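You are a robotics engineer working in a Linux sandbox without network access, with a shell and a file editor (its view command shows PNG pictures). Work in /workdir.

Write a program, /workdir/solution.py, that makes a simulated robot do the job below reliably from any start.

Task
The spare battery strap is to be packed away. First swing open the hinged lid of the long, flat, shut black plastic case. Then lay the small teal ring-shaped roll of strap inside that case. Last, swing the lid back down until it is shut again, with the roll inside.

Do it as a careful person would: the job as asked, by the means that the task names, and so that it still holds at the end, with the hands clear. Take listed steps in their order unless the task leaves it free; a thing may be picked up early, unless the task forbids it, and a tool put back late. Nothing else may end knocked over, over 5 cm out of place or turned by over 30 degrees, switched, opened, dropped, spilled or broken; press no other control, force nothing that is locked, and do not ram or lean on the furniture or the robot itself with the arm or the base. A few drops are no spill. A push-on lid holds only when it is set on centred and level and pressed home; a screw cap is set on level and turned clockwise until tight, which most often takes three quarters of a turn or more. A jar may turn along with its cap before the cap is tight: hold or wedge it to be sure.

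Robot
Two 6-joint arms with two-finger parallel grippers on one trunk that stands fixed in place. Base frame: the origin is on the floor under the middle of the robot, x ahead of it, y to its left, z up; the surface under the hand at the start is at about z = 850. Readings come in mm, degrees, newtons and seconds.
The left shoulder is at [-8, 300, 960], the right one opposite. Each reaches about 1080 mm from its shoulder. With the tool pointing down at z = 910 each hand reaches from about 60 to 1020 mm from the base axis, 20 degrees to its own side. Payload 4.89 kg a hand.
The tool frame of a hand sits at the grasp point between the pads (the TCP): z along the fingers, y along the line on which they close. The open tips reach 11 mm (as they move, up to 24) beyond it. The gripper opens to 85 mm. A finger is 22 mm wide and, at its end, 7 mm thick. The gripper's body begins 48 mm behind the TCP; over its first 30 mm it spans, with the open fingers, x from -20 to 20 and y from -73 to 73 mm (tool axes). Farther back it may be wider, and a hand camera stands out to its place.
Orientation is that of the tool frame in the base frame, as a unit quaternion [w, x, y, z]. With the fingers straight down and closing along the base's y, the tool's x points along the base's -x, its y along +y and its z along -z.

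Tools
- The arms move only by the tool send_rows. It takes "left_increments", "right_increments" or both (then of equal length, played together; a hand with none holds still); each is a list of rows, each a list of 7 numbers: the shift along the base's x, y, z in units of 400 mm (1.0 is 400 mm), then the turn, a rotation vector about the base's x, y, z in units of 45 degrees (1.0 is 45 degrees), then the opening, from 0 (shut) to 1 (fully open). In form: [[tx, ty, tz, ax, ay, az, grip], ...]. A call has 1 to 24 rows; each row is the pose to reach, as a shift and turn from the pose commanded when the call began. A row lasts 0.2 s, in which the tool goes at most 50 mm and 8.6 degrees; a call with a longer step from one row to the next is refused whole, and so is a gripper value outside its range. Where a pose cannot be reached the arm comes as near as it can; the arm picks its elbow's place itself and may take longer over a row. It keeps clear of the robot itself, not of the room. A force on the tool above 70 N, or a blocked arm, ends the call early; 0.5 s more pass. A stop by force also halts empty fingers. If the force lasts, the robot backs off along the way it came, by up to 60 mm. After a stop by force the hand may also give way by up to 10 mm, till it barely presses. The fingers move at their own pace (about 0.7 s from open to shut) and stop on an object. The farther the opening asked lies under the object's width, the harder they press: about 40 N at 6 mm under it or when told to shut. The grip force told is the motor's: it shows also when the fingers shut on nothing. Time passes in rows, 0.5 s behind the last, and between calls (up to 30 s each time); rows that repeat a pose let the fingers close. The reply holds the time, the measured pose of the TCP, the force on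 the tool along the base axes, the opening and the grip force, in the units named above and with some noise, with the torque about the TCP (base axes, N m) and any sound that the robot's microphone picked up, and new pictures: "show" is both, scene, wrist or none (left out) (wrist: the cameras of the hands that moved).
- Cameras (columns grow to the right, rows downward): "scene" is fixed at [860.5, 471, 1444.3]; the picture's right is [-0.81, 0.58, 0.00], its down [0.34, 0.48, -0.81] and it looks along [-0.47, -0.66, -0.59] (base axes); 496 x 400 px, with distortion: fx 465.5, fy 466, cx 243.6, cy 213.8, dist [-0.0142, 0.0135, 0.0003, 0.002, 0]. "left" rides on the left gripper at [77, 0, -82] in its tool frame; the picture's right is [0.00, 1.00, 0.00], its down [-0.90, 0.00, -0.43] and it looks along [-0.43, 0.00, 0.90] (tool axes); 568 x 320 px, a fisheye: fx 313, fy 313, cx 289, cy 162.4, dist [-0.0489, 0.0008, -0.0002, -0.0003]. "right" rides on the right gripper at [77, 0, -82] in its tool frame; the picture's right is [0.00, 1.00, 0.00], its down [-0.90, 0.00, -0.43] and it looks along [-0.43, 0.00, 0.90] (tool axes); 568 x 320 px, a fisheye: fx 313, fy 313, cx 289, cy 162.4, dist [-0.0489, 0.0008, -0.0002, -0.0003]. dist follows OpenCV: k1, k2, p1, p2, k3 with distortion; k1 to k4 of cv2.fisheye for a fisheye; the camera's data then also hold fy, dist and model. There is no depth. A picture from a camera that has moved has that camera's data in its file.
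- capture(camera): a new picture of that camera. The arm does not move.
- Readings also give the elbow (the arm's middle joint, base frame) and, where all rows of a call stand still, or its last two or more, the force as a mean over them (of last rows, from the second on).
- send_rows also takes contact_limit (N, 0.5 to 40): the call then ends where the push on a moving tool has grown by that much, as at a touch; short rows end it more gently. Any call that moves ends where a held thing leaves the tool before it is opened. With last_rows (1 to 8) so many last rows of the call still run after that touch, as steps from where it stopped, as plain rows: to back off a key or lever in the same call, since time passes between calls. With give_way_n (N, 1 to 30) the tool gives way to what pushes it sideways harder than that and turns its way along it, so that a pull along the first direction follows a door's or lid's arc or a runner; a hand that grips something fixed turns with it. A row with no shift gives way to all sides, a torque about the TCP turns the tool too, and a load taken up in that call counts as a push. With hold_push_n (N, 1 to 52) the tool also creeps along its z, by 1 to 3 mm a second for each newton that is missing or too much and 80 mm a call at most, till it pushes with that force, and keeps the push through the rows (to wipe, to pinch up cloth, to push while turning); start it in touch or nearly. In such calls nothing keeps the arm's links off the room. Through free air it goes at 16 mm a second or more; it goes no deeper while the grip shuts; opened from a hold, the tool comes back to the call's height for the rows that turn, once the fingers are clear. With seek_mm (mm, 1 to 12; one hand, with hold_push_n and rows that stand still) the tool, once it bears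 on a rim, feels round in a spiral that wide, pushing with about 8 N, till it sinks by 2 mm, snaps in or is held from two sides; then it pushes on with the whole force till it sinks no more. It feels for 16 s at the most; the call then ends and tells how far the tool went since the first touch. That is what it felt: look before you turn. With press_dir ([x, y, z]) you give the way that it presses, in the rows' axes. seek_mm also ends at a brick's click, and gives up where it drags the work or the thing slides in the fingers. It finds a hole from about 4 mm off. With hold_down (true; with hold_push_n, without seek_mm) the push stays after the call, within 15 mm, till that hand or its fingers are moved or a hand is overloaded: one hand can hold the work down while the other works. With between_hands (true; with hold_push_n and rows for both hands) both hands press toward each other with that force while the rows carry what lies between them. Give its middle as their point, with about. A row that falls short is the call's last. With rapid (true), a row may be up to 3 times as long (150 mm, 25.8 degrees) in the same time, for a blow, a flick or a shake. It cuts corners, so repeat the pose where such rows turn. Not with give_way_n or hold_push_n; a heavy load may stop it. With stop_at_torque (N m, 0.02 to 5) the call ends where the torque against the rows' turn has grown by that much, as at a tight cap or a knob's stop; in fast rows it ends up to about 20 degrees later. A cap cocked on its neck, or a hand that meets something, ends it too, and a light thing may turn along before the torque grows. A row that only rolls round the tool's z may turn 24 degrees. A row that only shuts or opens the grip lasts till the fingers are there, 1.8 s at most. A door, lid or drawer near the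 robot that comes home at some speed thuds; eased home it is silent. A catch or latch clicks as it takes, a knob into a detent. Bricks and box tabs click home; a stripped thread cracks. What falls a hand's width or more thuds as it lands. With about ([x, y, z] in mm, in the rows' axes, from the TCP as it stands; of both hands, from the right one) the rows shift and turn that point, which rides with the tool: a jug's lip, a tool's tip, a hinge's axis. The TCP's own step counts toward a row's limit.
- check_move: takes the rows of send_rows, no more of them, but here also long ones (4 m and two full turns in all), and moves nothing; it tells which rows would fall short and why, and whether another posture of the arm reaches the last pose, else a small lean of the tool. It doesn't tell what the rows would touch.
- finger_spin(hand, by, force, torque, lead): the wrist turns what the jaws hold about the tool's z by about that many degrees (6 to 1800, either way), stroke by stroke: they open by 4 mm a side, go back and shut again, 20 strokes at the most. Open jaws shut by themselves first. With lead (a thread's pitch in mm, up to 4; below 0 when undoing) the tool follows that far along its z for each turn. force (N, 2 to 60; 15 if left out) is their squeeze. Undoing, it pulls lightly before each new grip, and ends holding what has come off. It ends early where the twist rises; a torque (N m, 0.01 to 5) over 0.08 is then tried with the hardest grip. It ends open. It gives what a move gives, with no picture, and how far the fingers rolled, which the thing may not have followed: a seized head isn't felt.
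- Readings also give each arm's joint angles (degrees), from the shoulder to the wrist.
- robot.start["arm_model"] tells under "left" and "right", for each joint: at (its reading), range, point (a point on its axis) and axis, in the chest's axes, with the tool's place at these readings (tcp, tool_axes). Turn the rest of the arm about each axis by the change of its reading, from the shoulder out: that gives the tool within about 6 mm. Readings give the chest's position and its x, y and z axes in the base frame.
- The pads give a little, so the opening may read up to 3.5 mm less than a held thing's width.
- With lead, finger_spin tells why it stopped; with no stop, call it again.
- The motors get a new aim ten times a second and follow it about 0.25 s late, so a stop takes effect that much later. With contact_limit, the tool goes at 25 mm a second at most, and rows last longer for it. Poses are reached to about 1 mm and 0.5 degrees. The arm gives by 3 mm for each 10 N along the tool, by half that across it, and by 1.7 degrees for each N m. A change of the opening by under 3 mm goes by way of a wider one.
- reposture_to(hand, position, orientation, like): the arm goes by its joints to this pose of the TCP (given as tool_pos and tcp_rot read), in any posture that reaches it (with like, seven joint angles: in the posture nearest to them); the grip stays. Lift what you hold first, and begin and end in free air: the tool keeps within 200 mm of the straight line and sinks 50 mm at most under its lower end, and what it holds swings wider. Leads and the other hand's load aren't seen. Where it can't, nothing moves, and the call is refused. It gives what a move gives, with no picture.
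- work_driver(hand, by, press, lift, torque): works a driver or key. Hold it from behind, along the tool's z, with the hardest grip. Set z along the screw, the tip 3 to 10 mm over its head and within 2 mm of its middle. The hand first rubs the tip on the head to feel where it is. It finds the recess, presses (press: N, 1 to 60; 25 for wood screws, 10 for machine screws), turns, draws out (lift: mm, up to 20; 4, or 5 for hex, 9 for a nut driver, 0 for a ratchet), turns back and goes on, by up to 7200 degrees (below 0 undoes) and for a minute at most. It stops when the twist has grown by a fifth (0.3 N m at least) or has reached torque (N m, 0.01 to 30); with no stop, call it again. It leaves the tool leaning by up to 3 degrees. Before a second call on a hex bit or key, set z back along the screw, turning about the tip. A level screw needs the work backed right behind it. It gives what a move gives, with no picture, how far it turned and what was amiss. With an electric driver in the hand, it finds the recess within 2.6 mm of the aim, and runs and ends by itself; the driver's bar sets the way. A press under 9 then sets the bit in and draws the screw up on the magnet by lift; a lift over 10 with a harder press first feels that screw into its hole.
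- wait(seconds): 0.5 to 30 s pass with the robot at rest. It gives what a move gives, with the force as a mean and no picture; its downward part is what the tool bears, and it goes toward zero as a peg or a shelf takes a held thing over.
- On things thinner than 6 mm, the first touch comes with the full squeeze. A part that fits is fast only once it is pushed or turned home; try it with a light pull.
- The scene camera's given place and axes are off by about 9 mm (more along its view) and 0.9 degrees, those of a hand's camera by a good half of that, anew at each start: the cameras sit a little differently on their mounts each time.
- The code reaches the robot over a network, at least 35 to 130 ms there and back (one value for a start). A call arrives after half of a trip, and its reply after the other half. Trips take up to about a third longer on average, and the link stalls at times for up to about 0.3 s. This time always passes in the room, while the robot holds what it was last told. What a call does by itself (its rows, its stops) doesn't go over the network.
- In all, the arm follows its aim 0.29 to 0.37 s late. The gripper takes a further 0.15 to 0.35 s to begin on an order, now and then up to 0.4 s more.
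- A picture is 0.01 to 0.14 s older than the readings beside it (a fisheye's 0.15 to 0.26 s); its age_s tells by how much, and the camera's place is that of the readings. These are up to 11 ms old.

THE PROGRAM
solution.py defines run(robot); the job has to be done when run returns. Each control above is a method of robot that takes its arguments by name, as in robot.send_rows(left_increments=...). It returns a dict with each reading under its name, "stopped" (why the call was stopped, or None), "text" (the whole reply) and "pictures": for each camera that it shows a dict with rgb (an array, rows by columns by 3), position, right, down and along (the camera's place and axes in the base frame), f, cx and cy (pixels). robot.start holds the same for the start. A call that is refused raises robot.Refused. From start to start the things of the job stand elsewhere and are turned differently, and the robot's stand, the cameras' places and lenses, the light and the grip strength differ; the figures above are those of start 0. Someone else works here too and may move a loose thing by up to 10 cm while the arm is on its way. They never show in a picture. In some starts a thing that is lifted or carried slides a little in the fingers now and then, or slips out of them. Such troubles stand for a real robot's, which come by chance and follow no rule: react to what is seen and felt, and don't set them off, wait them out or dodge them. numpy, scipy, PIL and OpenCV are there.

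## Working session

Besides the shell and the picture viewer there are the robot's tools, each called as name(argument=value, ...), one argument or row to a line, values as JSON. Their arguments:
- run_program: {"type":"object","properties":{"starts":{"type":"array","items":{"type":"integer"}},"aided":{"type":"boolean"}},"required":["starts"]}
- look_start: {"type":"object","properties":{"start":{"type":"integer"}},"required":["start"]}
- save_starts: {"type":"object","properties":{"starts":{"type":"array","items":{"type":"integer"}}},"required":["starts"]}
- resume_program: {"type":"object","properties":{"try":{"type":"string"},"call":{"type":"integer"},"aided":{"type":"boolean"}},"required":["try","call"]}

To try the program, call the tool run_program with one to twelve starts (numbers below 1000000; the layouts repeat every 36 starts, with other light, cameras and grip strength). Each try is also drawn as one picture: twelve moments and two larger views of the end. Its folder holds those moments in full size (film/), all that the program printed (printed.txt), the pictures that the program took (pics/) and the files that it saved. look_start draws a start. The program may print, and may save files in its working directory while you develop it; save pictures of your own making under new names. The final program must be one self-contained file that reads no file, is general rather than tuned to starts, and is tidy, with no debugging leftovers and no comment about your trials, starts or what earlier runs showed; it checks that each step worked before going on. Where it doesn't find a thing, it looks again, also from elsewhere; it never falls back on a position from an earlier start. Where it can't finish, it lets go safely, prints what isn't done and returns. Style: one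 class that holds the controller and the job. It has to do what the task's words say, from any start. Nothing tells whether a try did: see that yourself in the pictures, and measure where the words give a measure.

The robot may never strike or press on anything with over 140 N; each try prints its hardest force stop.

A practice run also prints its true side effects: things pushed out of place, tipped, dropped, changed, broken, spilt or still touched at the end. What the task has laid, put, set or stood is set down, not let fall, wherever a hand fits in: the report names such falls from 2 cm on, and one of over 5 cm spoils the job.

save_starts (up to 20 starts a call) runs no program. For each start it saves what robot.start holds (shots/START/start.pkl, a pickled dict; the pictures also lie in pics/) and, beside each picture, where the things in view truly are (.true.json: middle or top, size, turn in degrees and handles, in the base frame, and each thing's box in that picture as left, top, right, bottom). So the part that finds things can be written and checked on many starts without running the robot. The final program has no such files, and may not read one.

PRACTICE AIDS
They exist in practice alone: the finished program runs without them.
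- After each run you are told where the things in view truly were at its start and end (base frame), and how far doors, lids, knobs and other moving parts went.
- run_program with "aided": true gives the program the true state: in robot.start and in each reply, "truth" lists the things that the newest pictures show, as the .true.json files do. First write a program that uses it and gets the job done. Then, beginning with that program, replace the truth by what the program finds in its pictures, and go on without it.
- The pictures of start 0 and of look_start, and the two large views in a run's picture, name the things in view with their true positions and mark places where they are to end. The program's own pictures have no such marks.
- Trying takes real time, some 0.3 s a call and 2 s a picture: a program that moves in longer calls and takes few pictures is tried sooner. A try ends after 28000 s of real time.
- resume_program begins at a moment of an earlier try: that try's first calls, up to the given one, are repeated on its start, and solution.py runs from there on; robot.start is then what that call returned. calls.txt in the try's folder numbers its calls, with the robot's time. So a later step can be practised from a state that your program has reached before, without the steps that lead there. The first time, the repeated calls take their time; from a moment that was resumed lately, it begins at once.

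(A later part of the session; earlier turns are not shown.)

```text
truly, parts that move: battery case lid turns from 0 (shut) to 92 (open) degrees: -0 at the start, -0 to 90.2 on the way, -0 at the end; transmitter power switch slides from 0 (shut) to 8 (open) mm: 0 at the start, 0 to 0 on the way, 0 at the end; steering trim knob turns from -90 (shut) to 90 (open) degrees: -0 at the start, -0 to -0 on the way, -0 at the end; steering wheel turns from 0 (shut) to 35 (open) degrees: 0 at the start, 0 to 0 on the way, 0 at the end; throttle trigger turns from 0 (shut) to 24 (open) degrees: -0 at the start, -0 to -0 on the way, -0 at the end; pack C connector turns from 0 (shut) to 40 (open) degrees: -0 at the start, -0 to -0 on the way, -0 at the end; charger stop key slides from 0 (shut) to 2 (open) mm: -0 at the start, -0 to -0 on the way, -0 at the end; charger start key slides from 0 (shut) to 2 (open) mm: -0 at the start, -0 to -0 on the way, -0 at the end

start 53: the program ran to its end; ended at 154 s after 75 calls; force stops 0; side effects: none; picture: runs/012_start53/film.png
truly, at the start (base frame, mm): battery case lid middle [569.0, -125.0, 888.0], turned to -0.0 degrees (shut 0.0, open 92.0); hook and loop roll middle [626.0, 105.0, 856.0], turned -20.0 degrees; battery case top [569.0, -125.0, 854.0], turned -90.0 degrees; transmitter power switch middle [707.0, -483.0, 1042.0], slid to 0.0 (shut 0.0, open 8.0); hex driver middle [589.0, 267.0, 859.0], turned 1.0 degrees; left body post middle [526.0, 409.0, 909.0], turned to -0.0 degrees (shut -90.0, open 90.0); body clip middle [431.0, 404.0, 914.0], turned -65.0 degrees; right body post middle [435.0, 405.0, 909.0], turned to -0.0 degrees (shut -90.0, open 90.0); steering trim knob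 middle [707.0, -532.0, 1043.0], turned to -0.0 degrees (shut -90.0, open 90.0); steering wheel middle [666.0, -544.0, 1002.0], turned to 0.0 degrees (shut 0.0, open 35.0); pliers handle middle [389.0, 292.0, 858.0], turned to 0.0 degrees (shut 0.0, open 32.0); pliers middle [396.0, 323.0, 857.0], turned -153.0 degrees; throttle trigger middle [710.0, -491.0, 951.0], turned to -0.0 degrees (shut 0.0, open 24.0); front wheel middle [581.0, 466.0, 896.0], turned 94.0 degrees; battery case middle [569.0, -125.0, 867.0], turned -90.0 degrees; radio transmitter middle [710.0, -518.0, 966.0], turned -90.0 degrees
truly, at the end (base frame, mm): battery case lid middle [569.0, -125.0, 888.0], turned to -0.0 degrees (shut 0.0, open 92.0); hook and loop roll middle [563.0, -72.0, 860.0], turned -7.0 degrees; battery case top [569.0, -125.0, 854.0], turned -90.0 degrees; battery case middle [569.0, -125.0, 867.0], turned -90.0 degrees; pack C connector middle [656.0, -111.0, 879.0], turned to -0.0 degrees (shut 0.0, open 40.0); pliers handle middle [389.0, 292.0, 858.0], turned to 0.0 degrees (shut 0.0, open 32.0); battery pack middle [656.0, -97.0, 869.0], turned -90.0 degrees; pliers middle [396.0, 323.0, 857.0], turned -153.0 degrees; hex driver middle [589.0, 267.0, 859.0], turned 1.0 degrees; charging lead plug middle [665.0, -223.0, 853.0], turned 0.0 degrees; left body post middle [526.0, 409.0, 909.0], turned to -0.0 degrees (shut -90.0, open 90.0); body clip middle [524.0, 413.0, 914.0], turned -144.0 degrees; pack D connector middle [756.0, -111.0, 879.0], turned to -0.0 degrees (shut 0.0, open 40.0); nylon spacer middle [623.0, 214.0, 852.0], turned -86.0 degrees; battery pack middle [756.0, -97.0, 869.0], turned -90.0 degrees; black charging lead middle [726.0, -308.0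, 854.0]
truly, parts that move: battery case lid turns from 0 (shut) to 92 (open) degrees: -0 at the start, -0 to 92 on the way, -0 at the end; transmitter power switch slides from 0 (shut) to 8 (open) mm: 0 at the start, 0 to 0 on the way, 0 at the end; left body post turns from -90 (shut) to 90 (open) degrees: -0 at the start, -0 to -0 on the way, -0 at the end; right body post turns from -90 (shut) to 90 (open) degrees: -0 at the start, -0 to -0 on the way, -0 at the end; steering trim knob turns from -90 (shut) to 90 (open) degrees: -0 at the start, -0 to -0 on the way, -0 at the end; steering wheel turns from 0 (shut) to 35 (open) degrees: 0 at the start, 0 to 0 on the way, 0 at the end; pliers handle turns from 0 (shut) to 32 (open) degrees: 0 at the start, 0 to 0 on the way, 0 at the end; throttle trigger turns from 0 (shut) to 24 (open) degrees: -0 at the start, -0 to -0 on the way, -0 at the end

start 54: the program ran to its end; ended at 142 s after 65 calls; force stops 0; side effects: none; picture: runs/012_start54/film.png
truly, at the start (base frame, mm): battery case lid middle [619.0, -225.0, 888.0], turned to -0.0 degrees (shut 0.0, open 92.0); hook and loop roll middle [771.0, 0.0, 856.0], turned 55.0 degrees; battery case top [619.0, -225.0, 854.0], turned -90.0 degrees; pliers handle middle [439.0, 192.0, 858.0], turned to 0.0 degrees (shut 0.0, open 32.0); transmitter power switch middle [757.0, -583.0, 1042.0], slid to 0.0 (shut 0.0, open 8.0); hex driver middle [639.0, 167.0, 859.0], turned 1.0 degrees; pliers middle [446.0, 223.0, 857.0], turned -153.0 degrees; steering wheel middle [716.0, -644.0, 1002.0], turned to 0.0 degrees (shut 0.0, open 35.0); right body post middle [485.0, 305.0, 909.0], turned to -0.0 degrees (shut -90.0, open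 90.0); steering trim knob middle [757.0, -632.0, 1043.0], turned to -0.0 degrees (shut -90.0, open 90.0); battery case middle [619.0, -225.0, 867.0], turned -90.0 degrees; left body post middle [576.0, 309.0, 909.0], turned to -0.0 degrees (shut -90.0, open 90.0); body clip middle [574.0, 313.0, 914.0], turned -144.0 degrees; throttle trigger middle [760.0, -591.0, 951.0], turned to -0.0 degrees (shut 0.0, open 24.0); charging lead plug middle [715.0, -323.0, 853.0], turned 0.0 degrees; radio transmitter middle [760.0, -618.0, 966.0], turned -90.0 degrees
truly, at the end (base frame, mm): battery case lid middle [621.0, -226.0, 888.0], turned to -0.0 degrees (shut 0.0, open 92.0); hook and loop roll middle [607.0, -178.0, 860.0], turned 70.0 degrees; battery case top [621.0, -226.0, 854.0], turned -90.0 degrees; battery case middle [621.0, -226.0, 867.0], turned -90.0 degrees; pliers middle [446.0, 223.0, 857.0], turned -153.0 degrees; pliers handle middle [439.0, 192.0, 858.0], turned to 0.0 degrees (shut 0.0, open 32.0); pack C connector middle [706.0, -211.0, 879.0], turned to -0.0 degrees (shut 0.0, open 40.0); battery pack middle [706.0, -197.0, 869.0], turned -90.0 degrees; body clip middle [574.0, 313.0, 914.0], turned -144.0 degrees; left body post middle [576.0, 309.0, 909.0], turned to -0.0 degrees (shut -90.0, open 90.0); charging lead plug middle [715.0, -323.0, 853.0], turned 0.0 degrees; hex driver middle [639.0, 167.0, 859.0], turned 1.0 degrees; pack D connector middle [806.0, -211.0, 879.0], turned to -0.0 degrees (shut 0.0, open 40.0); battery pack middle [806.0, -197.0, 869.0], turned -90.0 degrees; left steering knuckle middle [625.0, 365.0, 896.0], turned to 0.0 degrees (shut -14.0, open 14.0); front wheel middle [631.0, 366.0, 896.0], turned 94.0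 degrees
truly, parts that move: battery case lid turns from 0 (shut) to 92 (open) degrees: -0 at the start, -0 to 90 on the way, -0 at the end; pliers handle turns from 0 (shut) to 32 (open) degrees: 0 at the start, 0 to 0 on the way, 0 at the end; transmitter power switch slides from 0 (shut) to 8 (open) mm: 0 at the start, 0 to 0 on the way, 0 at the end; steering wheel turns from 0 (shut) to 35 (open) degrees: 0 at the start, 0 to 0 on the way, 0 at the end; right body post turns from -90 (shut) to 90 (open) degrees: -0 at the start, -0 to -0 on the way, -0 at the end; steering trim knob turns from -90 (shut) to 90 (open) degrees: -0 at the start, -0 to -0 on the way, -0 at the end; left body post turns from -90 (shut) to 90 (open) degrees: -0 at the start, -0 to -0 on the way, -0 at the end; throttle trigger turns from 0 (shut) to 24 (open) degrees: -0 at the start, -0 to -0 on the way, -0 at the end
```

```bash
cd /workdir; wc dev/final.py; cat dev/final.py
```

```text
  683  3940 34254 dev/final.py
"""Open the black case, lay the teal roll of strap inside and shut the lid again.

Lengths are in mm and angles in degrees. A pose is (position, rotation matrix), a box is
(low corner, high corner) and the state of the case is (x, y, z, yaw, lid angle).
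"""
from itertools import product

import cv2
import numpy as np
from scipy.ndimage import map_coordinates
from scipy.spatial.transform import Rotation

SIDE = {"left": 1, "right": -1}
BENCH = 850.0           # rough height of the bench
WORK_AREA = (620, 0)    # middle of the part of the bench that the arms reach
LOOKOUT = (400, 200, BENCH + 270)  # where the left hand rests, mirrored for the right one
HOVER = 85              # the empty hand crosses this far above its grasp, under hanging things
CARRY = 46              # the roll travels this high, just over the wall of the case
FAIR_MATCH, GOOD_MATCH = 0.62, 0.76  # share of the case's outline that meets edges in a picture

# The case: origin on the bench under its middle, x toward the hinge, z up.
BODY = np.array([[-59, -135, 0.5], [59, 135, 34]])
FLOOR = 4
WALLS = np.array([[[-59, -135, 0], [-53, 135, 34]], [[53, -135, 0], [59, 135, 34]],
                  [[-59, -135, 0], [59, -128, 34]], [[-59, 128, 0], [59, 135, 34]]])
HINGE = np.array([59, 0, 37])
# The lid and its tab: origin on the hinge.
LID = np.array([[-117.5, -134.5, -2], [-0.5, 134.5, 3.3]])
TAB = np.array([[-127.5, -20, -2.5], [-117.5, 20, 2.5]])
LID_SHUT, LID_AJAR, LID_OPEN = 2.5, 40, 83
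TAB_WIDTH, ROLL_WIDTH, ROLL_MIDDLE = 40, 38, 7

# The hand in tool axes. FINGER and FINGER_BALLS count y from the face of the pad.
FULL_WIDTH = 85
CAMERA = np.array([77, 0, -82])
CAMERA_AXES = np.array([[0, 1, 0], [-0.9026, 0, -0.4305], [-0.4305, 0, 0.9026]])
PAD_EDGES = np.array([[[-6.5, 43.2, 11], [6.5, 43.2, 11]], [[-11, 43.2, 6], [-11, 43.2, -16]],
                      [[9.4, 44.2, 9.4], [9.4, 48.2, 9.4]]])
PAD_MIDDLE = np.array([0, 46, -5])
FINGER = np.array([[[-13, -2, -30], [13, 16, 13]], [[-18, -2, -70], [18, 36, -22]]])
FINGER_BALLS = np.array([[-6, 3, 17, 5], [6, 3, 17, 5], [-6, 4, 6, 6], [6, 4, 6, 6],
                         [0, 8, -7, 12], [0, 12, -30, 20]])
HAND_BALLS = np.array([[0, -50, -50, 22], [0, 50, -50, 22], [0, 0, -68, 24], [-38, 0, -100, 22],
                       [80, 0, -101, 30]] + [[0, 0, z, 46] for z in range(-115, -280, -30)])
TIP_RADIUS = 4.5
TIP_CORNER = np.array([6.5, 0, 19.5])   # centre of a rounded corner of the shut fingertips


class StrapPacker:
    """One hand works the lid, the other one fetches the roll."""

    def __init__(self, robot):
        self.robot = robot
        self.reading = robot.start
        self.pose = {hand: self.measured(hand) for hand in SIDE}
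        self.opening = dict.fromkeys(SIDE, FULL_WIDTH)
        self.mount = dict.fromkeys((*SIDE, "scene"), np.zeros(6))
        self.mount_match = dict.fromkeys(SIDE, 0.5)
        self.brightest = {}
        self.bench_views = []
        self.opener, self.carrier = "right", "left"
        self.case = None
        self.packed = False

    # ------------------------------------------------------------------ the job

    def run(self):
        try:
            self.survey()
            self.work()
            print("Done: the roll lies in the case and the lid is shut.")
        except (RuntimeError, self.robot.Refused) as trouble:
            left = "shutting the lid" if self.packed else "packing the roll and shutting the lid"
            print(f"Not done: {left} ({trouble}).")
            for hand in SIDE:
                try:
                    self.let_go(hand)
                except (RuntimeError, self.robot.Refused) as further:
                    print(f"The {hand} hand could not withdraw ({further}).")

    def survey(self):
        """Calibrate the hand cameras, find the case and give the lid to the nearer hand."""
        for hand in SIDE:
            for _ in self.look_around(hand):
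                if self.mount_match[hand] > 0.85:
                    break
        self.find_case()
        if self.case[1] > 0:
            self.opener, self.carrier = "left", "right"
        self.rest(self.carrier)

    def work(self):
        """Look at the case after every step and take the step that its state calls for."""
        pressed_home = False
        for _ in range(14):
            roll = self.spot_roll(self.inspect_case())
            lid = self.case[4]
            if roll is not None or lid >= LID_OPEN:
                self.packed = roll is not None and self.in_case(roll)
            if self.packed and pressed_home and lid < LID_SHUT:
                return
            if self.packed:
                pressed_home = self.push_lid_shut()
            elif lid < LID_AJAR:
                self.lift_lid_by_tab()
            elif lid < LID_OPEN:
                self.push_lid_open()
            else:
                self.pack_roll()
        raise RuntimeError("a step failed too often")

    def inspect_case(self):
        """Measure the case from above and return that picture."""
        for _ in range(3):
            before = self.case
            self.opening[self.opener] = FULL_WIDTH
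            self.travel(self.opener, self.viewpoint(0, 10, 330))
            view = self.look(self.opener)
            if not self.track_case(view):
                self.find_case()
            elif np.linalg.norm(self.case[:2] - before[:2]) < 40:
                return view
        raise RuntimeError("the case could not be measured")

    def lift_lid_by_tab(self):
        """Pinch the tab by its ends and swing the lid a good half of the way."""
        hand, before = self.opener, self.case
        self.travel(hand, self.tab_pose(self.case[4], (-15, 0, 45)))
        if not self.track_case(self.look(hand)) or np.abs(self.case - before).max() > 12:
            return
        lid = self.case[4]
        self.grip(hand, TAB_WIDTH + 14)
        if self.move(hand, self.tab_pose(lid, (-15, 0, 0)), self.tab_pose(lid),
                     step=5, contact_limit=4):
            self.grip(hand, TAB_WIDTH - 5)
            if self.holds(hand, TAB_WIDTH):
                self.move(hand, *[self.tab_pose(angle) for angle in np.linspace(lid, 52, 13)])
                self.case[4] = np.linalg.norm(self.twist(self.tab_pose(0), self.pose[hand]))
        self.grip(hand, TAB_WIDTH + 14)
        position, axes = self.pose[hand]
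        self.travel(hand, (position - 35 * axes[:, 2], axes))

    def push_lid_open(self):
        """Reach under the half open lid with shut fingers and swing it upright."""
        hand, first, last = self.opener, self.case[4] - 10, 89
        self.grip(hand, 0)
        self.travel(hand, self.push_pose(-1, min(first, 50), 170))
        if self.move(hand, self.push_pose(-1, min(first, 50), 108), step=5, contact_limit=4):
            arc = [self.push_pose(-1, angle, 108) for angle in np.linspace(first, last, 21)]
            self.move(hand, *arc, step=7, contact_limit=8)
            self.case[4] = last
        position, axes = self.pose[hand]
        self.travel(hand, (position - 60 * axes[:, 2], axes))

    def push_lid_shut(self):
        """Swing the lid down from behind and ease it home; tell whether it was felt to seat."""
        hand, first = self.opener, max(self.case[4], 0) + 12
        self.grip(hand, 0)
        behind = self.push_pose(1, first, 100)
        self.travel(hand, self.raised(behind, 90), self.raised(behind, 40))
        arc = [self.push_pose(1, angle, 100) for angle in np.linspace(first, 5, 20)]
        seated = False
        if self.move(hand, behind, step=5, contact_limit=5):
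            self.travel(hand, *arc[:-3])
            home = self.push_pose(1, 0, 100)
            if (self.move(hand, *arc[-3:], step=3, contact_limit=8)
                    and not self.move(hand, self.raised(home, -8), step=0.5, contact_limit=7)):
                seated = abs(self.pose[hand][0][2] - home[0][2]) < 6
            self.case[4] = 0
        self.travel(hand, self.raised(self.pose[hand], 50))
        return seated

    def pack_roll(self):
        """Fetch the roll, anew if it was moved or lost, until it is seen inside the case."""
        hand = self.carrier
        self.travel(self.opener, self.viewpoint(45 * SIDE[hand], 20, 480))
        for _ in range(10):
            roll = self.find_roll()
            if roll is None or self.in_case(roll):
                self.rest(hand)
                return
            tilt = self.pick_roll(roll)
            if tilt is not None:
                self.lay_roll(tilt)
            self.let_go(hand)
        raise RuntimeError("the roll could not be brought into the case")

    def pick_roll(self, roll):
        """Grip the roll across its outside and lift it; return the hand's tilt if it is held."""
        hand = self.carrier
        self.cross(hand, self.raised(self.grasp_pose(roll, *self.choose_grasp(roll)), HOVER))
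        seen = self.spot_roll(self.look(hand))
        if seen is None or np.linalg.norm(seen - roll) > 40:
            return None
        yaw, tilt = self.choose_grasp(seen)
        grasp = self.grasp_pose(seen, yaw, tilt)
        self.opening[hand] = ROLL_WIDTH + 20
        self.cross(hand, self.raised(grasp, HOVER))
        if abs(self.touch_down(hand, self.raised(grasp, -2))) > 6.5:
            return None
        self.travel(hand, self.raised(self.pose[hand], 4))
        between = self.spot_roll(self.look(hand))
        if between is None or np.linalg.norm(between - seen) > 7:
            return None
        self.grip(hand, 0)
        if self.holds(hand, ROLL_WIDTH):
            self.move(hand, self.raised(self.pose[hand], CARRY), step=12)
        return tilt if self.holds(hand, ROLL_WIDTH) else None

    def lay_roll(self, tilt):
        """Carry the held roll over the wall and release it once it rests on the case's floor."""
        hand, height = self.carrier, self.pose[self.carrier][0][2]
        for _ in range(3):
            self.track_case(self.look(self.opener))
            goal = self.laying_pose(tilt)
            above = self.raised(goal, height - goal[0][2])
            self.move(hand, *self.route(hand, above), step=25)
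            if self.reading["stopped"] or not self.holds(hand, ROLL_WIDTH):
                return
            if self.touch_down(hand, self.raised(above, FLOOR - CARRY)) < 20:
                self.grip(hand, ROLL_WIDTH + 20)
                return
            self.move(hand, above, step=12)

    def let_go(self, hand):
        """Set down what is still held, open the fingers and rise clear."""
        if self.opening[hand] == FULL_WIDTH:
            return
        if self.opening[hand] == 0 and self.reading[f"{hand}_grip_width"] > 5:
            self.move(hand, self.raised(self.pose[hand], -CARRY - 5), step=2, contact_limit=3)
        self.grip(hand, ROLL_WIDTH + 20)
        pose = self.pose[hand]
        self.travel(hand, self.raised(pose, max(self.cruise_height() - pose[0][2], 10)))
        self.grip(hand, FULL_WIDTH)

    # ------------------------------------------------------------------ poses and ways

    @staticmethod
    def turn(axis, angle):
        return Rotation.from_euler(axis, angle, degrees=True).as_matrix()

    @staticmethod
    def raised(pose, height):
        return pose[0] + [0, 0, height], pose[1]

    def hand_axes(self, yaw, tilt):
        """Fingers down, leaning ahead by tilt and closing level, across the heading yaw."""
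        return self.turn("z", yaw) @ self.turn("y", 180 - tilt)

    def parts(self, case):
        """Body, lid and tab as (origin, axes, box)."""
        origin, axes = np.array(case[:3]), self.turn("z", case[3])
        hinge, swung = origin + axes @ HINGE, axes @ self.turn("y", case[4])
        return [(origin, axes, BODY), (hinge, swung, LID), (hinge, swung, TAB)]

    def in_case(self, points):
        local = (points - self.case[:3]) @ self.turn("z", self.case[3])
        return np.all(np.abs(local[..., :2]) < BODY[1, :2] - 14, axis=-1)

    def cruise_height(self):
        return self.case[2] + HOVER + 25

    def lookout(self, hand, inward=10):
        side = SIDE[hand]
        return np.multiply(LOOKOUT, [1, side, 1]), self.hand_axes(-side * inward, 15)

    def viewpoint(self, yaw, tilt, distance):
        """The pose that aims the hand's camera at the case from that distance."""
        origin, axes, _ = self.parts(self.case)[0]
        tool = self.hand_axes(self.case[3] + yaw, tilt)
        return origin + axes @ [40, 0, 60] - tool @ (CAMERA + distance * CAMERA_AXES[2]), tool

    def tab_pose(self, angle, offset=(0, 0, 0)):
        """The pose with the leading corners of the pads beside the tab, at that lid angle."""
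        hinge, swung, _ = self.parts([*self.case[:4], angle])[2]
        tool = swung @ self.hand_axes(0, 40)
        return hinge + swung @ np.add([-120.5, 0, 0], offset) - tool @ [-11, 0, 22], tool

    def push_pose(self, face, angle, radius):
        """The pose with the shut fingertips on the lid's outer (1) or inner (-1) face."""
        hinge, swung, _ = self.parts([*self.case[:4], angle])[1]
        tool = self.hand_axes(self.case[3], 0 if face > 0 else 45)
        centre = [-radius, 0, LID[int(face > 0), 2] + face * TIP_RADIUS]
        return hinge + swung @ centre - tool @ (TIP_CORNER * [face, 1, 1]), tool

    def grasp_pose(self, roll, yaw, tilt):
        """The pose with the lowest part of the pads beside the middle of the roll."""
        tool = self.hand_axes(yaw, tilt)
        return roll - tool @ [8 * np.sin(np.radians(tilt)), 0, 18], tool

    def laying_pose(self, tilt):
        """The pose that has the roll on the case's floor and leaves the hand the most room."""
        origin, axes, _ = self.parts(self.case)[0]
        spots = [origin + axes @ [x, 50 * SIDE[self.carrier], FLOOR + ROLL_MIDDLE]
                 for x in range(-15, 16, 5)]
        return max((self.grasp_pose(spot, self.case[3], tilt) for spot in spots),
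                   key=lambda pose: self.clearance([pose, self.raised(pose, CARRY)]))

    @staticmethod
    def hand_balls(poses):
        """Centres and radii of balls that fill the hand, opened round the roll, at the poses."""
        finger = FINGER_BALLS + [0, ROLL_WIDTH / 2 + 10, 0, 0]
        balls = np.vstack([finger, finger * [1, -1, 1, 1], HAND_BALLS])
        return np.array([position + balls[:, :3] @ axes.T for position, axes in poses]), balls[:, 3]

    def clearance(self, poses):
        """The least gap between hand and case over the poses; the lid gets extra room."""
        centres, radii = self.hand_balls(poses)
        body, *lid = self.parts(self.case)
        solids = [(*body[:2], wall, 0) for wall in WALLS] + [(*part, 10) for part in lid]
        gaps = []
        for origin, axes, box, extra in solids:
            local = (centres - origin) @ axes
            gaps.append(np.linalg.norm(local - np.clip(local, *box), axis=-1) - radii - extra)
        return np.min(gaps)

    def clutter(self, pose):
        """How much of the lower hand lies where no picture has seen through to bare bench."""
< truncated lines 321-401 >
...ver it."""
        pose = self.pose[hand]
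        excess = pose[0][2] - self.cruise_height()
        if excess > 20:
            self.travel(hand, self.raised(pose, -excess))
        self.travel(hand, *self.route(hand, goal))

    def rest(self, hand, inward=10):
        """Draw the hand back to its lookout and rise only there."""
        goal = self.lookout(hand, inward)
        rise = goal[0][2] - self.pose[hand][0][2]
        if rise > 100 and self.case is not None:
            self.cross(hand, self.raised(goal, -rise))
        self.travel(hand, goal)

    def touch_down(self, hand, expected):
        """Lower the hand until it touches; return how far above the expected pose that was."""
        if self.move(hand, self.raised(expected, 6), step=5, contact_limit=3):
            self.move(hand, self.raised(expected, -7), step=1.2, contact_limit=3)
        return self.pose[hand][0][2] - expected[0][2]

    def grip(self, hand, width):
        if width != self.opening[hand]:
            self.opening[hand] = width
            self.reading = self.robot.send_rows(**self.rows(hand, [self.pose[hand]]))
            self.pose[hand] = self.measured(hand)

    def holds(self, hand, width):
        return abs(self.reading[f"{hand}_grip_width"] - width) < 3.8

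    # ------------------------------------------------------------------ finding things

    def look_around(self, hand):
        """Pictures from where the hand is, then from its lookout, then by the other cameras."""
        yield self.look(hand)
        for inward in (10, 50, -25):
            self.rest(hand, inward)
            yield self.look(hand)
        for camera in self.mount:
            if camera != hand:
                yield self.look(camera)

    def find_case(self):
        """Search the whole bench for the case, which lies with its tab toward the robot."""
        lids = [0] if self.case is None else range(0, 91, 30)
        guesses = [np.array([WORK_AREA[0] + x, WORK_AREA[1] + y, BENCH, 0, 0])
                   for x, y in product((-220, 0, 220), range(-440, 441, 220))]
        for view in self.look_around(self.opener):
            case, match = self.search_case(view, guesses, range(-75, 76, 15), lids)
            if match > FAIR_MATCH:
                self.case = case
                return
        raise RuntimeError("the case is nowhere to be seen")

    def track_case(self, view):
        """Measure the case anew, searching if it isn't as expected; tell whether it is seen."""
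        fits = [self.fit_case(view, self.case)]
        if fits[0][1] < GOOD_MATCH:
            fits.append(self.search_case(view, [self.case], range(-30, 31, 15), range(0, 91, 10)))
            fits += [self.fit_case(view, [*case[:4], lid])
                     for case, lid in product((self.case, fits[1][0]), range(0, 91, 6))]
        case, match = max(fits, key=lambda fit: fit[1])
        if match > FAIR_MATCH:
            self.case = case
        return match > FAIR_MATCH

    def find_roll(self):
        for view in self.look_around(self.carrier):
            roll = self.spot_roll(view)
            if roll is not None:
                return roll
        return None

    def spot_roll(self, view):
        """The middle of a teal ring of the roll's size on bare bench or in the case, or None."""
        centre, height = WORK_AREA, self.case[2] + ROLL_MIDDLE
        for span, step in ((650, 2.5), (50, 1.0)):
            grid = np.arange(-span, span + 0.1, step)
            points = np.dstack(np.broadcast_arrays(centre[0] + grid[:, None], centre[1] + grid, height))
            pixels = self.project(view, points)
            teal = cv2.GaussianBlur(self.sample(view["teal"], pixels), (0, 0), 2 / step)
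            bare = self.ring_mean(self.sample(view["bare"], pixels, 1.0), step, 27, 35)
            score = (self.ring_mean(teal, step, 15.5, 19.5) - self.ring_mean(teal, step, 27, 35)
                     - 0.5 * self.ring_mean(teal, step, 0, 6))
            score *= np.clip(0.5 + 1.5 * bare + self.in_case(points), 0, 1)
            centre = points.reshape(-1, 3)[score.argmax()]
        return centre if score.max() > 0.45 else None

    @staticmethod
    def ring_mean(layer, step, inner, outer):
        grid = np.arange(-35, 35.1, step)
        radius = np.hypot(grid[:, None], grid)
        band = (radius >= inner) & (radius <= outer)
        return cv2.filter2D(layer, -1, band / band.sum())

    def search_case(self, view, guesses, yaws, lids):
        """Slide the case's outline over the picture, coarse to fine, then fit it to the edges."""
        trials = [np.array([*guess[:3], guess[3] + yaw, lid])
                  for guess, yaw, lid in product(guesses, yaws, lids)]
        for span, step, finer in ((120, 20, 8), (24, 8, 3), (9, 3, 0)):
            grid = np.arange(-span, span + 1, step)
            shifts = np.array(list(product(grid, grid, [0])))
            scores = np.array([self.contrast(view, self.case_outline(view, trial, 16), shifts,
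                                             (0.6 * step, 1.5 * step)) for trial in trials])
            which, where = np.unravel_index(scores.argmax(), scores.shape)
            best = trials[which] + [*shifts[where], 0, 0]
            near = np.arange(-2, 3) * finer
            angles = np.unique(np.clip(best[4] + near, min(lids), max(lids)))
            trials = [np.array([*best[:3], best[3] + 0.6 * yaw, lid])
                      for yaw, lid in product(near, angles)]
        return self.fit_case(view, best)

    def fit_case(self, view, guess):
        """The state of the case near the guess that suits the picture best, and how well."""
        case, match = self.fit(view["light"], lambda c: self.drawn(view, self.case_outline(view, c)),
                               guess, (30, 30, 2.5, 10, 10), (8, 5, 3, 2))
        beyond_stops = max(-2 - case[4], case[4] - 94, 0)
        return case, match - 0.02 * beyond_stops

    def case_outline(self, view, case, step=6):
        """Points on the long edges of the case, their normals, and which are on its silhouette."""
        parts, found = self.parts(case), []
        for (origin, axes, box), axis, i, j in product(parts, (0, 1), (0, 1), (0, 1)):
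            corner = np.zeros(3)
            corner[[axis - 2, axis - 1]] = box[i, axis - 2], box[j, axis - 1]
            along = np.arange(box[0, axis] + 9, box[1, axis] - 8, step)
            points = origin + axes @ corner + np.outer(along, axes[:, axis])
            middle = origin + axes @ box.mean(0)
            found.append([points, self.outward(view, points, axes[:, axis], middle)])
        points, normals = np.concatenate(found, axis=1)
        inner = [self.covered(view, points + gap * normals, parts) for gap in (0.3, 2)]
        return points, normals, ~np.any(inner, axis=0)

    def pad_outline(self, view):
        """The same for the pads of the fully open fingers."""
        (position, axes), found = view["tool"], []
        for edge, side in product(PAD_EDGES, (1, -1)):
            first, last, middle = position + np.vstack([edge, PAD_MIDDLE]) * [1, side, 1] @ axes.T
            points = np.linspace(first, last, 8)
            found.append([points, self.outward(view, points, last - first, middle)])
        points, normals = np.concatenate(found, axis=1)
        return points, normals, np.ones(len(points), bool)

    # ------------------------------------------------------------------ pictures

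    def look(self, camera):
        """Take a picture and ready it for measuring, with the hand's own fingers blanked."""
        picture = self.robot.capture(camera=camera)["pictures"][camera]
        if self.opening.get(camera) == FULL_WIDTH:
            self.calibrate(camera, picture)
        view = self.mounted({**picture, **self.layers(picture["rgb"])}, self.mount[camera])
        if camera in SIDE:
            position, axes = view["tool"]
            fingers = np.zeros(view["light"].shape, np.uint8)
            for box, side in product(FINGER + [0, self.opening[camera] / 2, 0], (1, -1)):
                corners = position + np.array(list(product(*box.T))) * [1, side, 1] @ axes.T
                cv2.fillConvexPoly(fingers, cv2.convexHull(np.int32(self.project(view, corners))), 1)
            view["light"][fingers > 0] = view["dark"][fingers > 0] = np.nan
            view["bare"][fingers > 0] = 0
            self.bench_views.append(view)
        return view

    def calibrate(self, hand, picture):
        """Find how the hand's camera sits on its mount from where the open pads appear.

        The brightest of all its pictures so far shows the pads free of dark things behind them.
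        """
        rgb = picture["rgb"]
        self.brightest[hand] = np.maximum(self.brightest.get(hand, rgb), rgb)
        shifts = np.array(list(product(np.arange(-15, 15.1), repeat=3)))
        for image in (self.brightest[hand], rgb):
            if self.mount_match[hand] > 0.95:
                return
            view = self.mounted({**picture, **self.layers(image)}, np.zeros(6))
            pads = self.pad_outline(view)
            shift = shifts[self.contrast(view, pads, -shifts @ view["axes"], (1,)).argmax()]
            mount, match = self.fit(view["light"], lambda m: self.drawn(self.mounted(view, m), pads),
                                    [*shift, 0, 0, 0], (4, 4, 4, 0.35, 0.35, 0.35), (4, 3, 2))
            if match > self.mount_match[hand]:
                self.mount[hand], self.mount_match[hand] = mount, match

    @staticmethod
    def mounted(view, mount):
        """The view with its camera shifted and turned on the mount."""
        axes = np.array([view["right"], view["down"], view["along"]], float)
        turned = Rotation.from_rotvec(mount[3:], degrees=True).as_matrix()
        tool = axes.T @ CAMERA_AXES
        return dict(view, eye=view["position"] + mount[:3] @ axes, axes=turned @ axes,
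                    tool=(view["position"] - tool @ CAMERA, tool))

    @staticmethod
    def layers(rgb):
        """How light, dark, teal and like the bare bench each pixel is."""
        rgb = cv2.GaussianBlur(np.float32(rgb), (0, 0), 0.6)
        red, green, blue = cv2.split(rgb)
        hue, saturation, _ = cv2.split(cv2.cvtColor(rgb, cv2.COLOR_RGB2HSV))
        light = np.sqrt((red + green) / 2 + 10)
        light /= np.percentile(light, 80)
        greenish = np.clip(((green - red) / (green + red + 20) - 0.01) / 0.08, 0, 1)
        wood = (np.abs(hue - np.median(hue[light > 0.85])) < 14) & (saturation > 0.12)
        glare = np.minimum(red, green) > 240
        return {"light": light, "dark": np.clip((0.82 - light) / 0.2, 0, 1),
                "teal": greenish * (blue > 0.55 * green) * (blue < 1.2 * green),
                "bare": np.float32((light > 0.6) & (wood | glare))}

    @staticmethod
    def project(view, points):
        local = (points - view["eye"]) @ view["axes"].T
        radius = np.hypot(local[..., 0], local[..., 1]) + 1e-9
        spread, terms = np.arctan2(radius, local[..., 2]), list(view["dist"])
        if view["model"] != "fisheye":
            spread, terms = np.tan(np.minimum(spread, 1.0)), terms[:2]
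        scale = spread * np.polyval(terms[::-1] + [1], spread ** 2) / radius
        return local[..., :2] * scale[..., None] * [view["f"], view["fy"]] + [view["cx"], view["cy"]]

    @staticmethod
    def sample(layer, pixels, outside=0.0):
        return map_coordinates(layer, [pixels[..., 1], pixels[..., 0]], order=1, cval=outside)

    @staticmethod
    def outward(view, points, tangent, middle):
        """Directions across an edge and across the line of sight, away from the solid's middle."""
        normals = np.cross(tangent, points - view["eye"])
        sides = np.where(np.sum((points - middle) * normals, axis=1) < 0, -1, 1)
        return normals * (sides / np.linalg.norm(normals, axis=1))[:, None]

    @staticmethod
    def covered(view, points, solids):
        """Which lines of sight through the points meet one of the solids."""
        hit = np.zeros(len(points), bool)
        for origin, axes, box in solids:
            rays = (points - view["eye"]) @ axes + 1e-9
            reach = (box[:, None] - (view["eye"] - origin) @ axes) / rays
            hit |= np.maximum(reach.min(0).max(1), 0) < reach.max(0).min(1)
        return hit

    def drawn(self, view, outline):
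        """An outline in pixels."""
        points, normals, seen = outline
        pixels = self.project(view, points)
        across = self.project(view, points + normals) - pixels
        return pixels, across / (np.linalg.norm(across, axis=1)[:, None] + 1e-9), seen

    def contrast(self, view, outline, shifts, gaps):
        """For each shift of the outline, how much darker the picture is inside it than outside."""
        points, normals, seen = outline
        score = np.zeros(len(shifts))
        for gap in gaps:
            bands = [(points + way * normals)[seen] + shifts[:, None] for way in (-gap, gap)]
            inner, outer = self.sample(view["dark"], self.project(view, np.array(bands)), np.nan)
            score += np.nan_to_num(inner - outer).sum(1) / max(seen.sum(), 1)
        return score

    def fit(self, light, draw, guess, spread, reaches):
        """Adjust the guess until draw(guess) lies on dark-to-light edges.

        Returns it with the share of the outline that met an edge. A last, hidden value
        takes up how far blur and exposure shift all edges alike.
        """
        prior, stiffness = np.append(guess, 0.0), np.append(spread, 1.0) ** -2
        values = prior
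        for reach in reaches:
            pixels, across, outline = draw(values[:-1])
            steps = np.arange(-reach, reach + 0.1, 0.25)
            probes = np.add.outer([-2.5, -1, 1], steps)[..., None, None] * across + pixels
            deep, inner, outer = self.sample(light, probes, np.nan)
            rise = (outer - inner) * (deep < 0.8) * (1 - 0.3 * (steps[:, None] / reach) ** 2)
            seen = outline & np.isfinite(rise[len(steps) // 2])
            rise = np.nan_to_num(rise)
            offset = steps[rise.argmax(0)]
            good = seen & (rise.max(0) > 0.04) & (np.abs(offset) < reach)
            slopes = [np.sum((draw(values[:-1] + nudge)[0] - pixels) * across, axis=1) / 0.01
                      for nudge in 0.01 * np.eye(len(guess))]
            slopes = np.column_stack(slopes + [np.ones(len(pixels))])[good]
            miss = offset[good] - values[-1]
            for _ in range(4):
                trusted = slopes.T / (1 + (4 * miss / reach) ** 2)
                change = np.linalg.solve(trusted @ slopes + np.diag(stiffness),
                                         trusted @ miss + stiffness * (prior - values))
                values, miss = values + change, miss - slopes @ change
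        return values[:-1], np.sum(np.abs(miss) < 1) / max(seen.sum(), 0.8 * outline.sum(), 1)


def run(robot):
    StrapPacker(robot).run()
```

```bash
cd /workdir; ls runs | tail -40; cat dev/debug_tail.py; cat dev/mk.sh; cat dev/log.sh; cat dev/off.py; cat dev/brief.py
```

```text
003_start2
004_start2
005_start10
006_start10
007_start19
007_start26
007_start5
007_start6
007_start7
007_start8
008_start26
009_start36
009_start42
010_start36
010_start42
011_start38
011_start43
011_start45
011_start46
011_start49
011_start55
011_start56
011_start62
012_start37
012_start39
012_start40
012_start41
012_start44
012_start47
012_start48
012_start50
012_start51
012_start52
012_start53
012_start54


np.set_printoptions(precision=1, suppress=True, linewidth=200)
def _wrap(name, show):
    f = getattr(StrapPacker, name)
    def g(self, *a, **k):
        if show is None: print('>>', name, 't', self.reading['clock'])
        r = f(self, *a, **k)
        if show is not None:
            s = show(self, r, *a, **k)
            if s: print('  ', name, s)
        return r
    setattr(StrapPacker, name, g)
for _n in ('lift_lid_by_tab', 'push_lid_open', 'push_lid_shut', 'pick_roll', 'lay_roll', 'find_case', 'topple_roll'):
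    if hasattr(StrapPacker, _n): _wrap(_n, None)
_F = []
_wrap('fit_case', lambda s, r, *a: _F.append(r))
def _tc(s, r, v):
    b = max(_F, key=lambda f: f[1]); o = max([f for f in _F if abs(f[0][4] - b[0][4]) > 8] or [b], key=lambda f: f[1]); _F.clear()
    return f'{r} {s.case} q={b[1]:.2f} other {o[0][4]:.0f} {o[1]:.2f}'
_wrap('track_case', _tc)
_wrap('find_case', lambda s, r: f'{s.case} {_F[-1][1]:.2f}' + (_F.clear() or ''))
_wrap('calibrate', lambda s, r, h, p: f'{h} {s.mount[h]} {s.mount_match[h]:.2f}' if s.__dict__.setdefault('_m', {}).get(h) != s._m.setdefault((h, 0), 0) + s.mount_match[h] and not s._m.update({h: s.mount_match[h]}) else '')
_wrap('spot_roll', lambda s, r, *a: f'{r}')
_wrap('choose_grasp', lambda s, r, roll: f'{r} clutter {s.clutter(s.grasp_pose(roll, *r)):.1f} gap {s.clearance([s.grasp_pose(roll, *r)]):.0f}')
_wrap('touch_down', lambda s, r, h, e: f'{r:.1f} at {s.measured(h)[0]}')
_wrap('route', lambda s, r, h, g: f'{len(r)} gap {s.clearance(s.path(s.measured(h), r, 10)):.0f}')
_wrap('grip', lambda s, r, h, w: f"{h} {w} -> {s.reading[h + '_grip_width']} {s.reading[h + '_grasp_force']}N {s.reading.get('heard') or ''} {s.reading['stopped'] or ''}")
def _mv(s, r, h, *stops, **k):
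    e = np.linalg.norm(s.measured(h)[0] - stops[-1][0]); F = np.array(s.reading[h + '_wrist_force'])
    if not r or e > 1.5 or np.linalg.norm(F) > 3 or s.reading.get('heard'):
        return f"{h} {s.measured(h)[0]} err {e:.1f} F {F} w {s.reading[h + '_grip_width']} {s.reading.get('heard') or ''} {(s.reading['stopped'] or '')[:110]}"
_wrap('move', _mv)
def run(robot):
    StrapPacker(robot).run()
    print(' ' * 3000)
cd /workdir; if [ "$1" = final ]; then cp dev/final.py solution.py; else cat dev/final.py dev/debug_tail.py > solution.py; fi; python3 -c "import solution"; rm -rf __pycache__
for d in "$@"; do echo "== $d"; cut -c1-230 $d/printed.txt | sed 's/stopped in row//; s/(\(left\|right\) hand): the force on the tool changed by as much as was asked.*/TOUCH/; s/ *$//' | grep -v '^$'; done
from common import *
import final, time
np.set_printoptions(precision=1,suppress=True,linewidth=200)
class Fake:
    start=load(0); Refused=ValueError
    def capture(s,camera): return {'pictures':{camera:s.pic}}
    def check_move(s,**k): return {}
def new(): return final.StrapPacker(Fake())
def look(p,f,cam=None,opening=85):
    if isinstance(f,str): cam=f.split('_')[-1][:-4]; f=loadpic(f); f['position']=np.array(f['position'])
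    p.robot.pic=f
    if cam!='scene': p.opening[cam]=opening
    return p.look(cam)
def pics(run,cam=''): return sorted(glob.glob(f'/workdir/runs/{run}/pics/*{cam}.png'))
import sys,re
for d in sys.argv[1:]:
    L=[l.strip() for l in open(d+'/printed.txt') if l.strip()]; o=[]; cal={}
    for l in L:
        w=l.split()
        if w[0]=='>>': o.append({'lift_lid_by_tab':'TAB','push_lid_open':'OPEN','push_lid_shut':'SHUT','pick_roll':'PICK','lay_roll':'LAY','find_case':'FIND'}.get(w[1],w[1].upper()))
        elif w[0]=='calibrate': cal[w[1][0]]=w[-1]
        elif w[0]=='track_case': o.append(('' if w[1]=='True' else 'LOST')+'%.0f°'%float(re.search(r'(\S+) *\]',l)[1])+re.search(r'q=0?(\S+)',l)[1])
        elif w[0]=='choose_grasp':
            s=''.join(w[1:3])+f'c{w[4]}g{w[6]}'
            if s!=o[-1]: o.append(s)
        elif w[0]=='touch_down': o.append('td'+w[1])
        elif w[0]=='route' and float(w[-1])<10: o.append('gap'+w[-1])
        elif w[0]=='move' and ('thud' in l or 'click' in l or ('stopped' in l and 'as was asked' not in l)): o.append('!!'+l[l.index(' w '):])
        elif w[0]=='grip' and ('thud' in l or 'stopped' in l): o.append('!!'+l)
        elif w[0] in('Done:',): o.append('Done')
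        elif w[0] not in ('move','grip','route','spot_roll','find_case'): o.append(l)
    print(d.split('start')[-1],*[k+v for k,v in cal.items()],*o)
```

```bash
cd /workdir; sed -n 318,405p dev/final.py; python3 dev/brief.py runs/012_*
```

```text
        """How much of the lower hand lies where no picture has seen through to bare bench."""
        centres, radii = self.hand_balls([pose])
        around = np.array([[1, 0, 0], [-1, 0, 0], [0, 1, 0], [0, -1, 0], [0, 0, -0.6]])
        points = (centres[0] + around[:, None] * (radii[:, None] + 3)).reshape(-1, 3)
        free = np.max([self.sample(view["bare"] + view["teal"], self.project(view, points))
                       for view in self.bench_views], axis=0)
        lowness = np.clip(1 - (points[:, 2] - self.case[2]) / 130, 0, 1)
        return np.sum((free < 0.5) * lowness ** 2)

    def choose_grasp(self, roll):
        """The reachable yaw and tilt that keep the hand best clear of the case and all else."""
        hand, costs = self.carrier, {}
        for yaw, tilt in product(range(-90, 91, 15), (10, 20, 30, 40)):
            pose = self.grasp_pose(roll, yaw, tilt)
            gap = self.clearance([self.raised(pose, up) for up in (0, CARRY, HOVER)])
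            change = np.linalg.norm(self.twist(self.pose[hand], pose))
            costs[yaw, tilt] = (self.clutter(pose) + 2 * max(12 - gap, 0)
                                + (tilt / 15) ** 2 + change / 40)
        for choice in sorted(costs, key=costs.get):
            pose = self.grasp_pose(roll, *choice)
            rows = self.rows(hand, [self.raised(pose, HOVER), self.raised(pose, -8)])
            if not self.robot.check_move(**rows).get(f"{hand} hand would fall short"):
                return choice
        raise RuntimeError("the roll is out of reach")

    def route(self, hand, goal):
        """Stops on a way to the goal: straight, or round the end of the case if need be."""
        start = self.pose[hand]
        aside = SIDE[hand] * self.turn("z", self.case[3])[:, 1]
        routes = [[goal]]
        for lane in (240, 280):
            routes.append([(position + aside * max(lane - (position - self.case[:3]) @ aside, 0),
                            axes) for position, axes in (start, goal)] + [goal])
        return max(routes, key=lambda stops: min(self.clearance(self.path(start, stops, 10)), 10) // 2)

    # ------------------------------------------------------------------ motion

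    def measured(self, hand):
        w, x, y, z = self.reading[f"{hand}_tcp_rot"]
        position = np.array(self.reading[f"{hand}_tool_pos"], float)
        return position, Rotation.from_quat([x, y, z, w]).as_matrix()

    @staticmethod
    def twist(start, goal):
        return Rotation.from_matrix(goal[1] @ start[1].T).as_rotvec(degrees=True)

    def path(self, start, stops, step):
        """Poses along straight lines through the stops, one for each row, easing in and out."""
        poses = []
        for goal in stops:
            shift, twist = goal[0] - start[0], self.twist(start, goal)
            count = int(max(np.linalg.norm(shift) / step, np.linalg.norm(twist) / 8) * np.pi / 2) + 1
            for part in np.sin(np.linspace(0, np.pi / 2, count + 1)[1:]) ** 2:
                turned = Rotation.from_rotvec(part * twist, degrees=True).as_matrix()
                poses.append((start[0] + part * shift, turned @ start[1]))
            start = goal
        return poses

    def rows(self, hand, poses):
        start, grip = self.pose[hand], self.opening[hand] / FULL_WIDTH
        rows = [[*(pose[0] - start[0]) / 400, *self.twist(start, pose) / 45, grip] for pose in poses]
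        return {f"{hand}_increments": np.array(rows).tolist()}

    def move(self, hand, *stops, step=32, **options):
        """Go through the stops and settle; tell whether the hand got there without a stop."""
        poses = self.path(self.pose[hand], stops, step) + [stops[-1]] * 2
        for first in range(0, len(poses), 24):
            batch = poses[first:first + 24]
            self.reading = self.robot.send_rows(**self.rows(hand, batch), **options)
            self.pose[hand] = batch[-1]
            if self.reading["stopped"]:
                self.pose = {name: self.measured(name) for name in SIDE}
                return False
        return True

    def travel(self, hand, *stops):
        """Move through free air, where nothing should stop the hand."""
        if not self.move(hand, *stops):
            raise RuntimeError(f"the {hand} arm was stopped: {self.reading['stopped']}")

    def cross(self, hand, goal):
        """Cross the bench low, so that the arm stays under whatever hangs over it."""
        pose = self.pose[hand]
        excess = pose[0][2] - self.cruise_height()
        if excess > 20:
            self.travel(hand, self.raised(pose, -excess))
        self.travel(hand, *self.route(hand, goal))

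37 l1.00 r0.98 FIND -0°.89 TAB -0°.83 52°.92 OPEN 91°.98 PICK (-15,10)c0.0g31 (-15,10)c0.0g32 td-0.8 LAY 92°.99 !! w 0.1  stopped in row 12 (left hand): the held thing left the tool; the commanded pose is now the measured one PICK (30,20)c14.0g427 91°.93 92°.89 91°.91 91°.95 91°.90 91°.98 91°.96 91°.95 92°.90 91°.98 92°.92 Not done: packing the roll and shutting the lid (a step failed too often).
39 l1.00 r0.98 FIND -2°.82 TAB 0°.82 53°.82 OPEN 90°.94 PICK (30,10)c0.1g146 (30,10)c0.0g144 td0.2 LAY 91°.99 td0.2 91°.92 SHUT 0°.87 Done
40 l1.00 r1.00 FIND -0°.92 TAB 0°.83 53°.99 OPEN 91°.94 PICK (-15,10)c0.0g93 (-15,10)c0.0g94 td0.7 LAY 91°.99 !! w 0.0  stopped in row 17 (left hand): the held thing left the tool; the commanded pose is now the measured one PICK (0,10)c0.0g36 (0,10)c0.0g34 td0.7 LAY 91°.99 !! w 0.0  stopped in row 23 (left hand): the held thing left the tool; the commanded pose is now the measured one 91°.90 SHUT -1°.91 Done
41 l1.00 r1.00 FIND -1°.79 TAB -0°.87 53°.89 OPEN 92°.93 PICK (-15,10)c0.0g161 (-15,10)c0.0g158 td-0.7 LAY 92°1.00 !! w 0.1  stopped in row 18 (left hand): the held thing left the tool; the commanded pose is now the measured one PICK (0,10)c0.0g31 td-1.1 LAY 92°1.00 td-0.1 91°.93 SHUT -0°.78 Done
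44 l0.98 r0.96 FIND -0°.93 TAB 0°.82 51°.93 OPEN 90°.91 PICK (-15,10)c0.0g51 (-15,10)c0.0g52 td0.2 LAY 90°.90 td0.3 89°.97 SHUT 0°.88 Done
47 l1.00 r1.00 FIND -0°.78 TAB -0°.84 52°.96 OPEN 91°.95 PICK (-15,10)c0.0g112 (-15,10)c0.0g114 td-0.4 LAY 91°1.00 td0.2 91°.93 SHUT 1°.83 Done
48 l0.98 r1.00 FIND -1°.85 TAB -0°.82 52°.88 OPEN 91°.95 PICK (-15,10)c0.0g97 (-15,10)c0.0g96 td0.1 LAY 92°.98 td0.1 91°.94 SHUT -0°.90 Done
50 l1.00 r1.00 FIND -0°.77 TAB 0°.86 52°.92 OPEN 90°.97 PICK (-15,10)c0.0g142 (-15,10)c0.2g141 td1.3 LAY 90°.90 td-0.1 90°.99 SHUT 0°.90 Done
51 l1.00 r0.98 FIND -0°.85 TAB 0°.84 53°.98 OPEN 90°.92 PICK (-15,10)c0.0g88 (-15,10)c0.0g89 td1.0 LAY 91°1.00 td-0.2 90°.93 SHUT -0°.93 Done
52 l0.98 r1.00 FIND -1°.84 TAB 0°.83 52°.95 OPEN 90°.92 PICK (-15,10)c0.0g55 (-15,10)c0.0g57 td-0.2 LAY 91°.99 td-0.1 91°.91 SHUT 0°.89 Done
53 l0.98 r0.96 FIND -1°.84 TAB -0°.83 53°.99 OPEN 92°.98 PICK (-15,10)c0.0g23 (-15,10)c0.0g26 td-0.2 PICK (-15,10)c0.0g58 td-0.3 LAY 92°1.00 td0.1 92°.96 SHUT -1°.85 Done
54 l1.00 r0.96 FIND 0°.76 TAB 0°.88 52°.95 OPEN 90°.94 PICK (-15,10)c0.0g46 (-15,10)c0.0g47 td0.5 LAY 91°.89 td0.1 90°.97 SHUT -0°.89 Done
```

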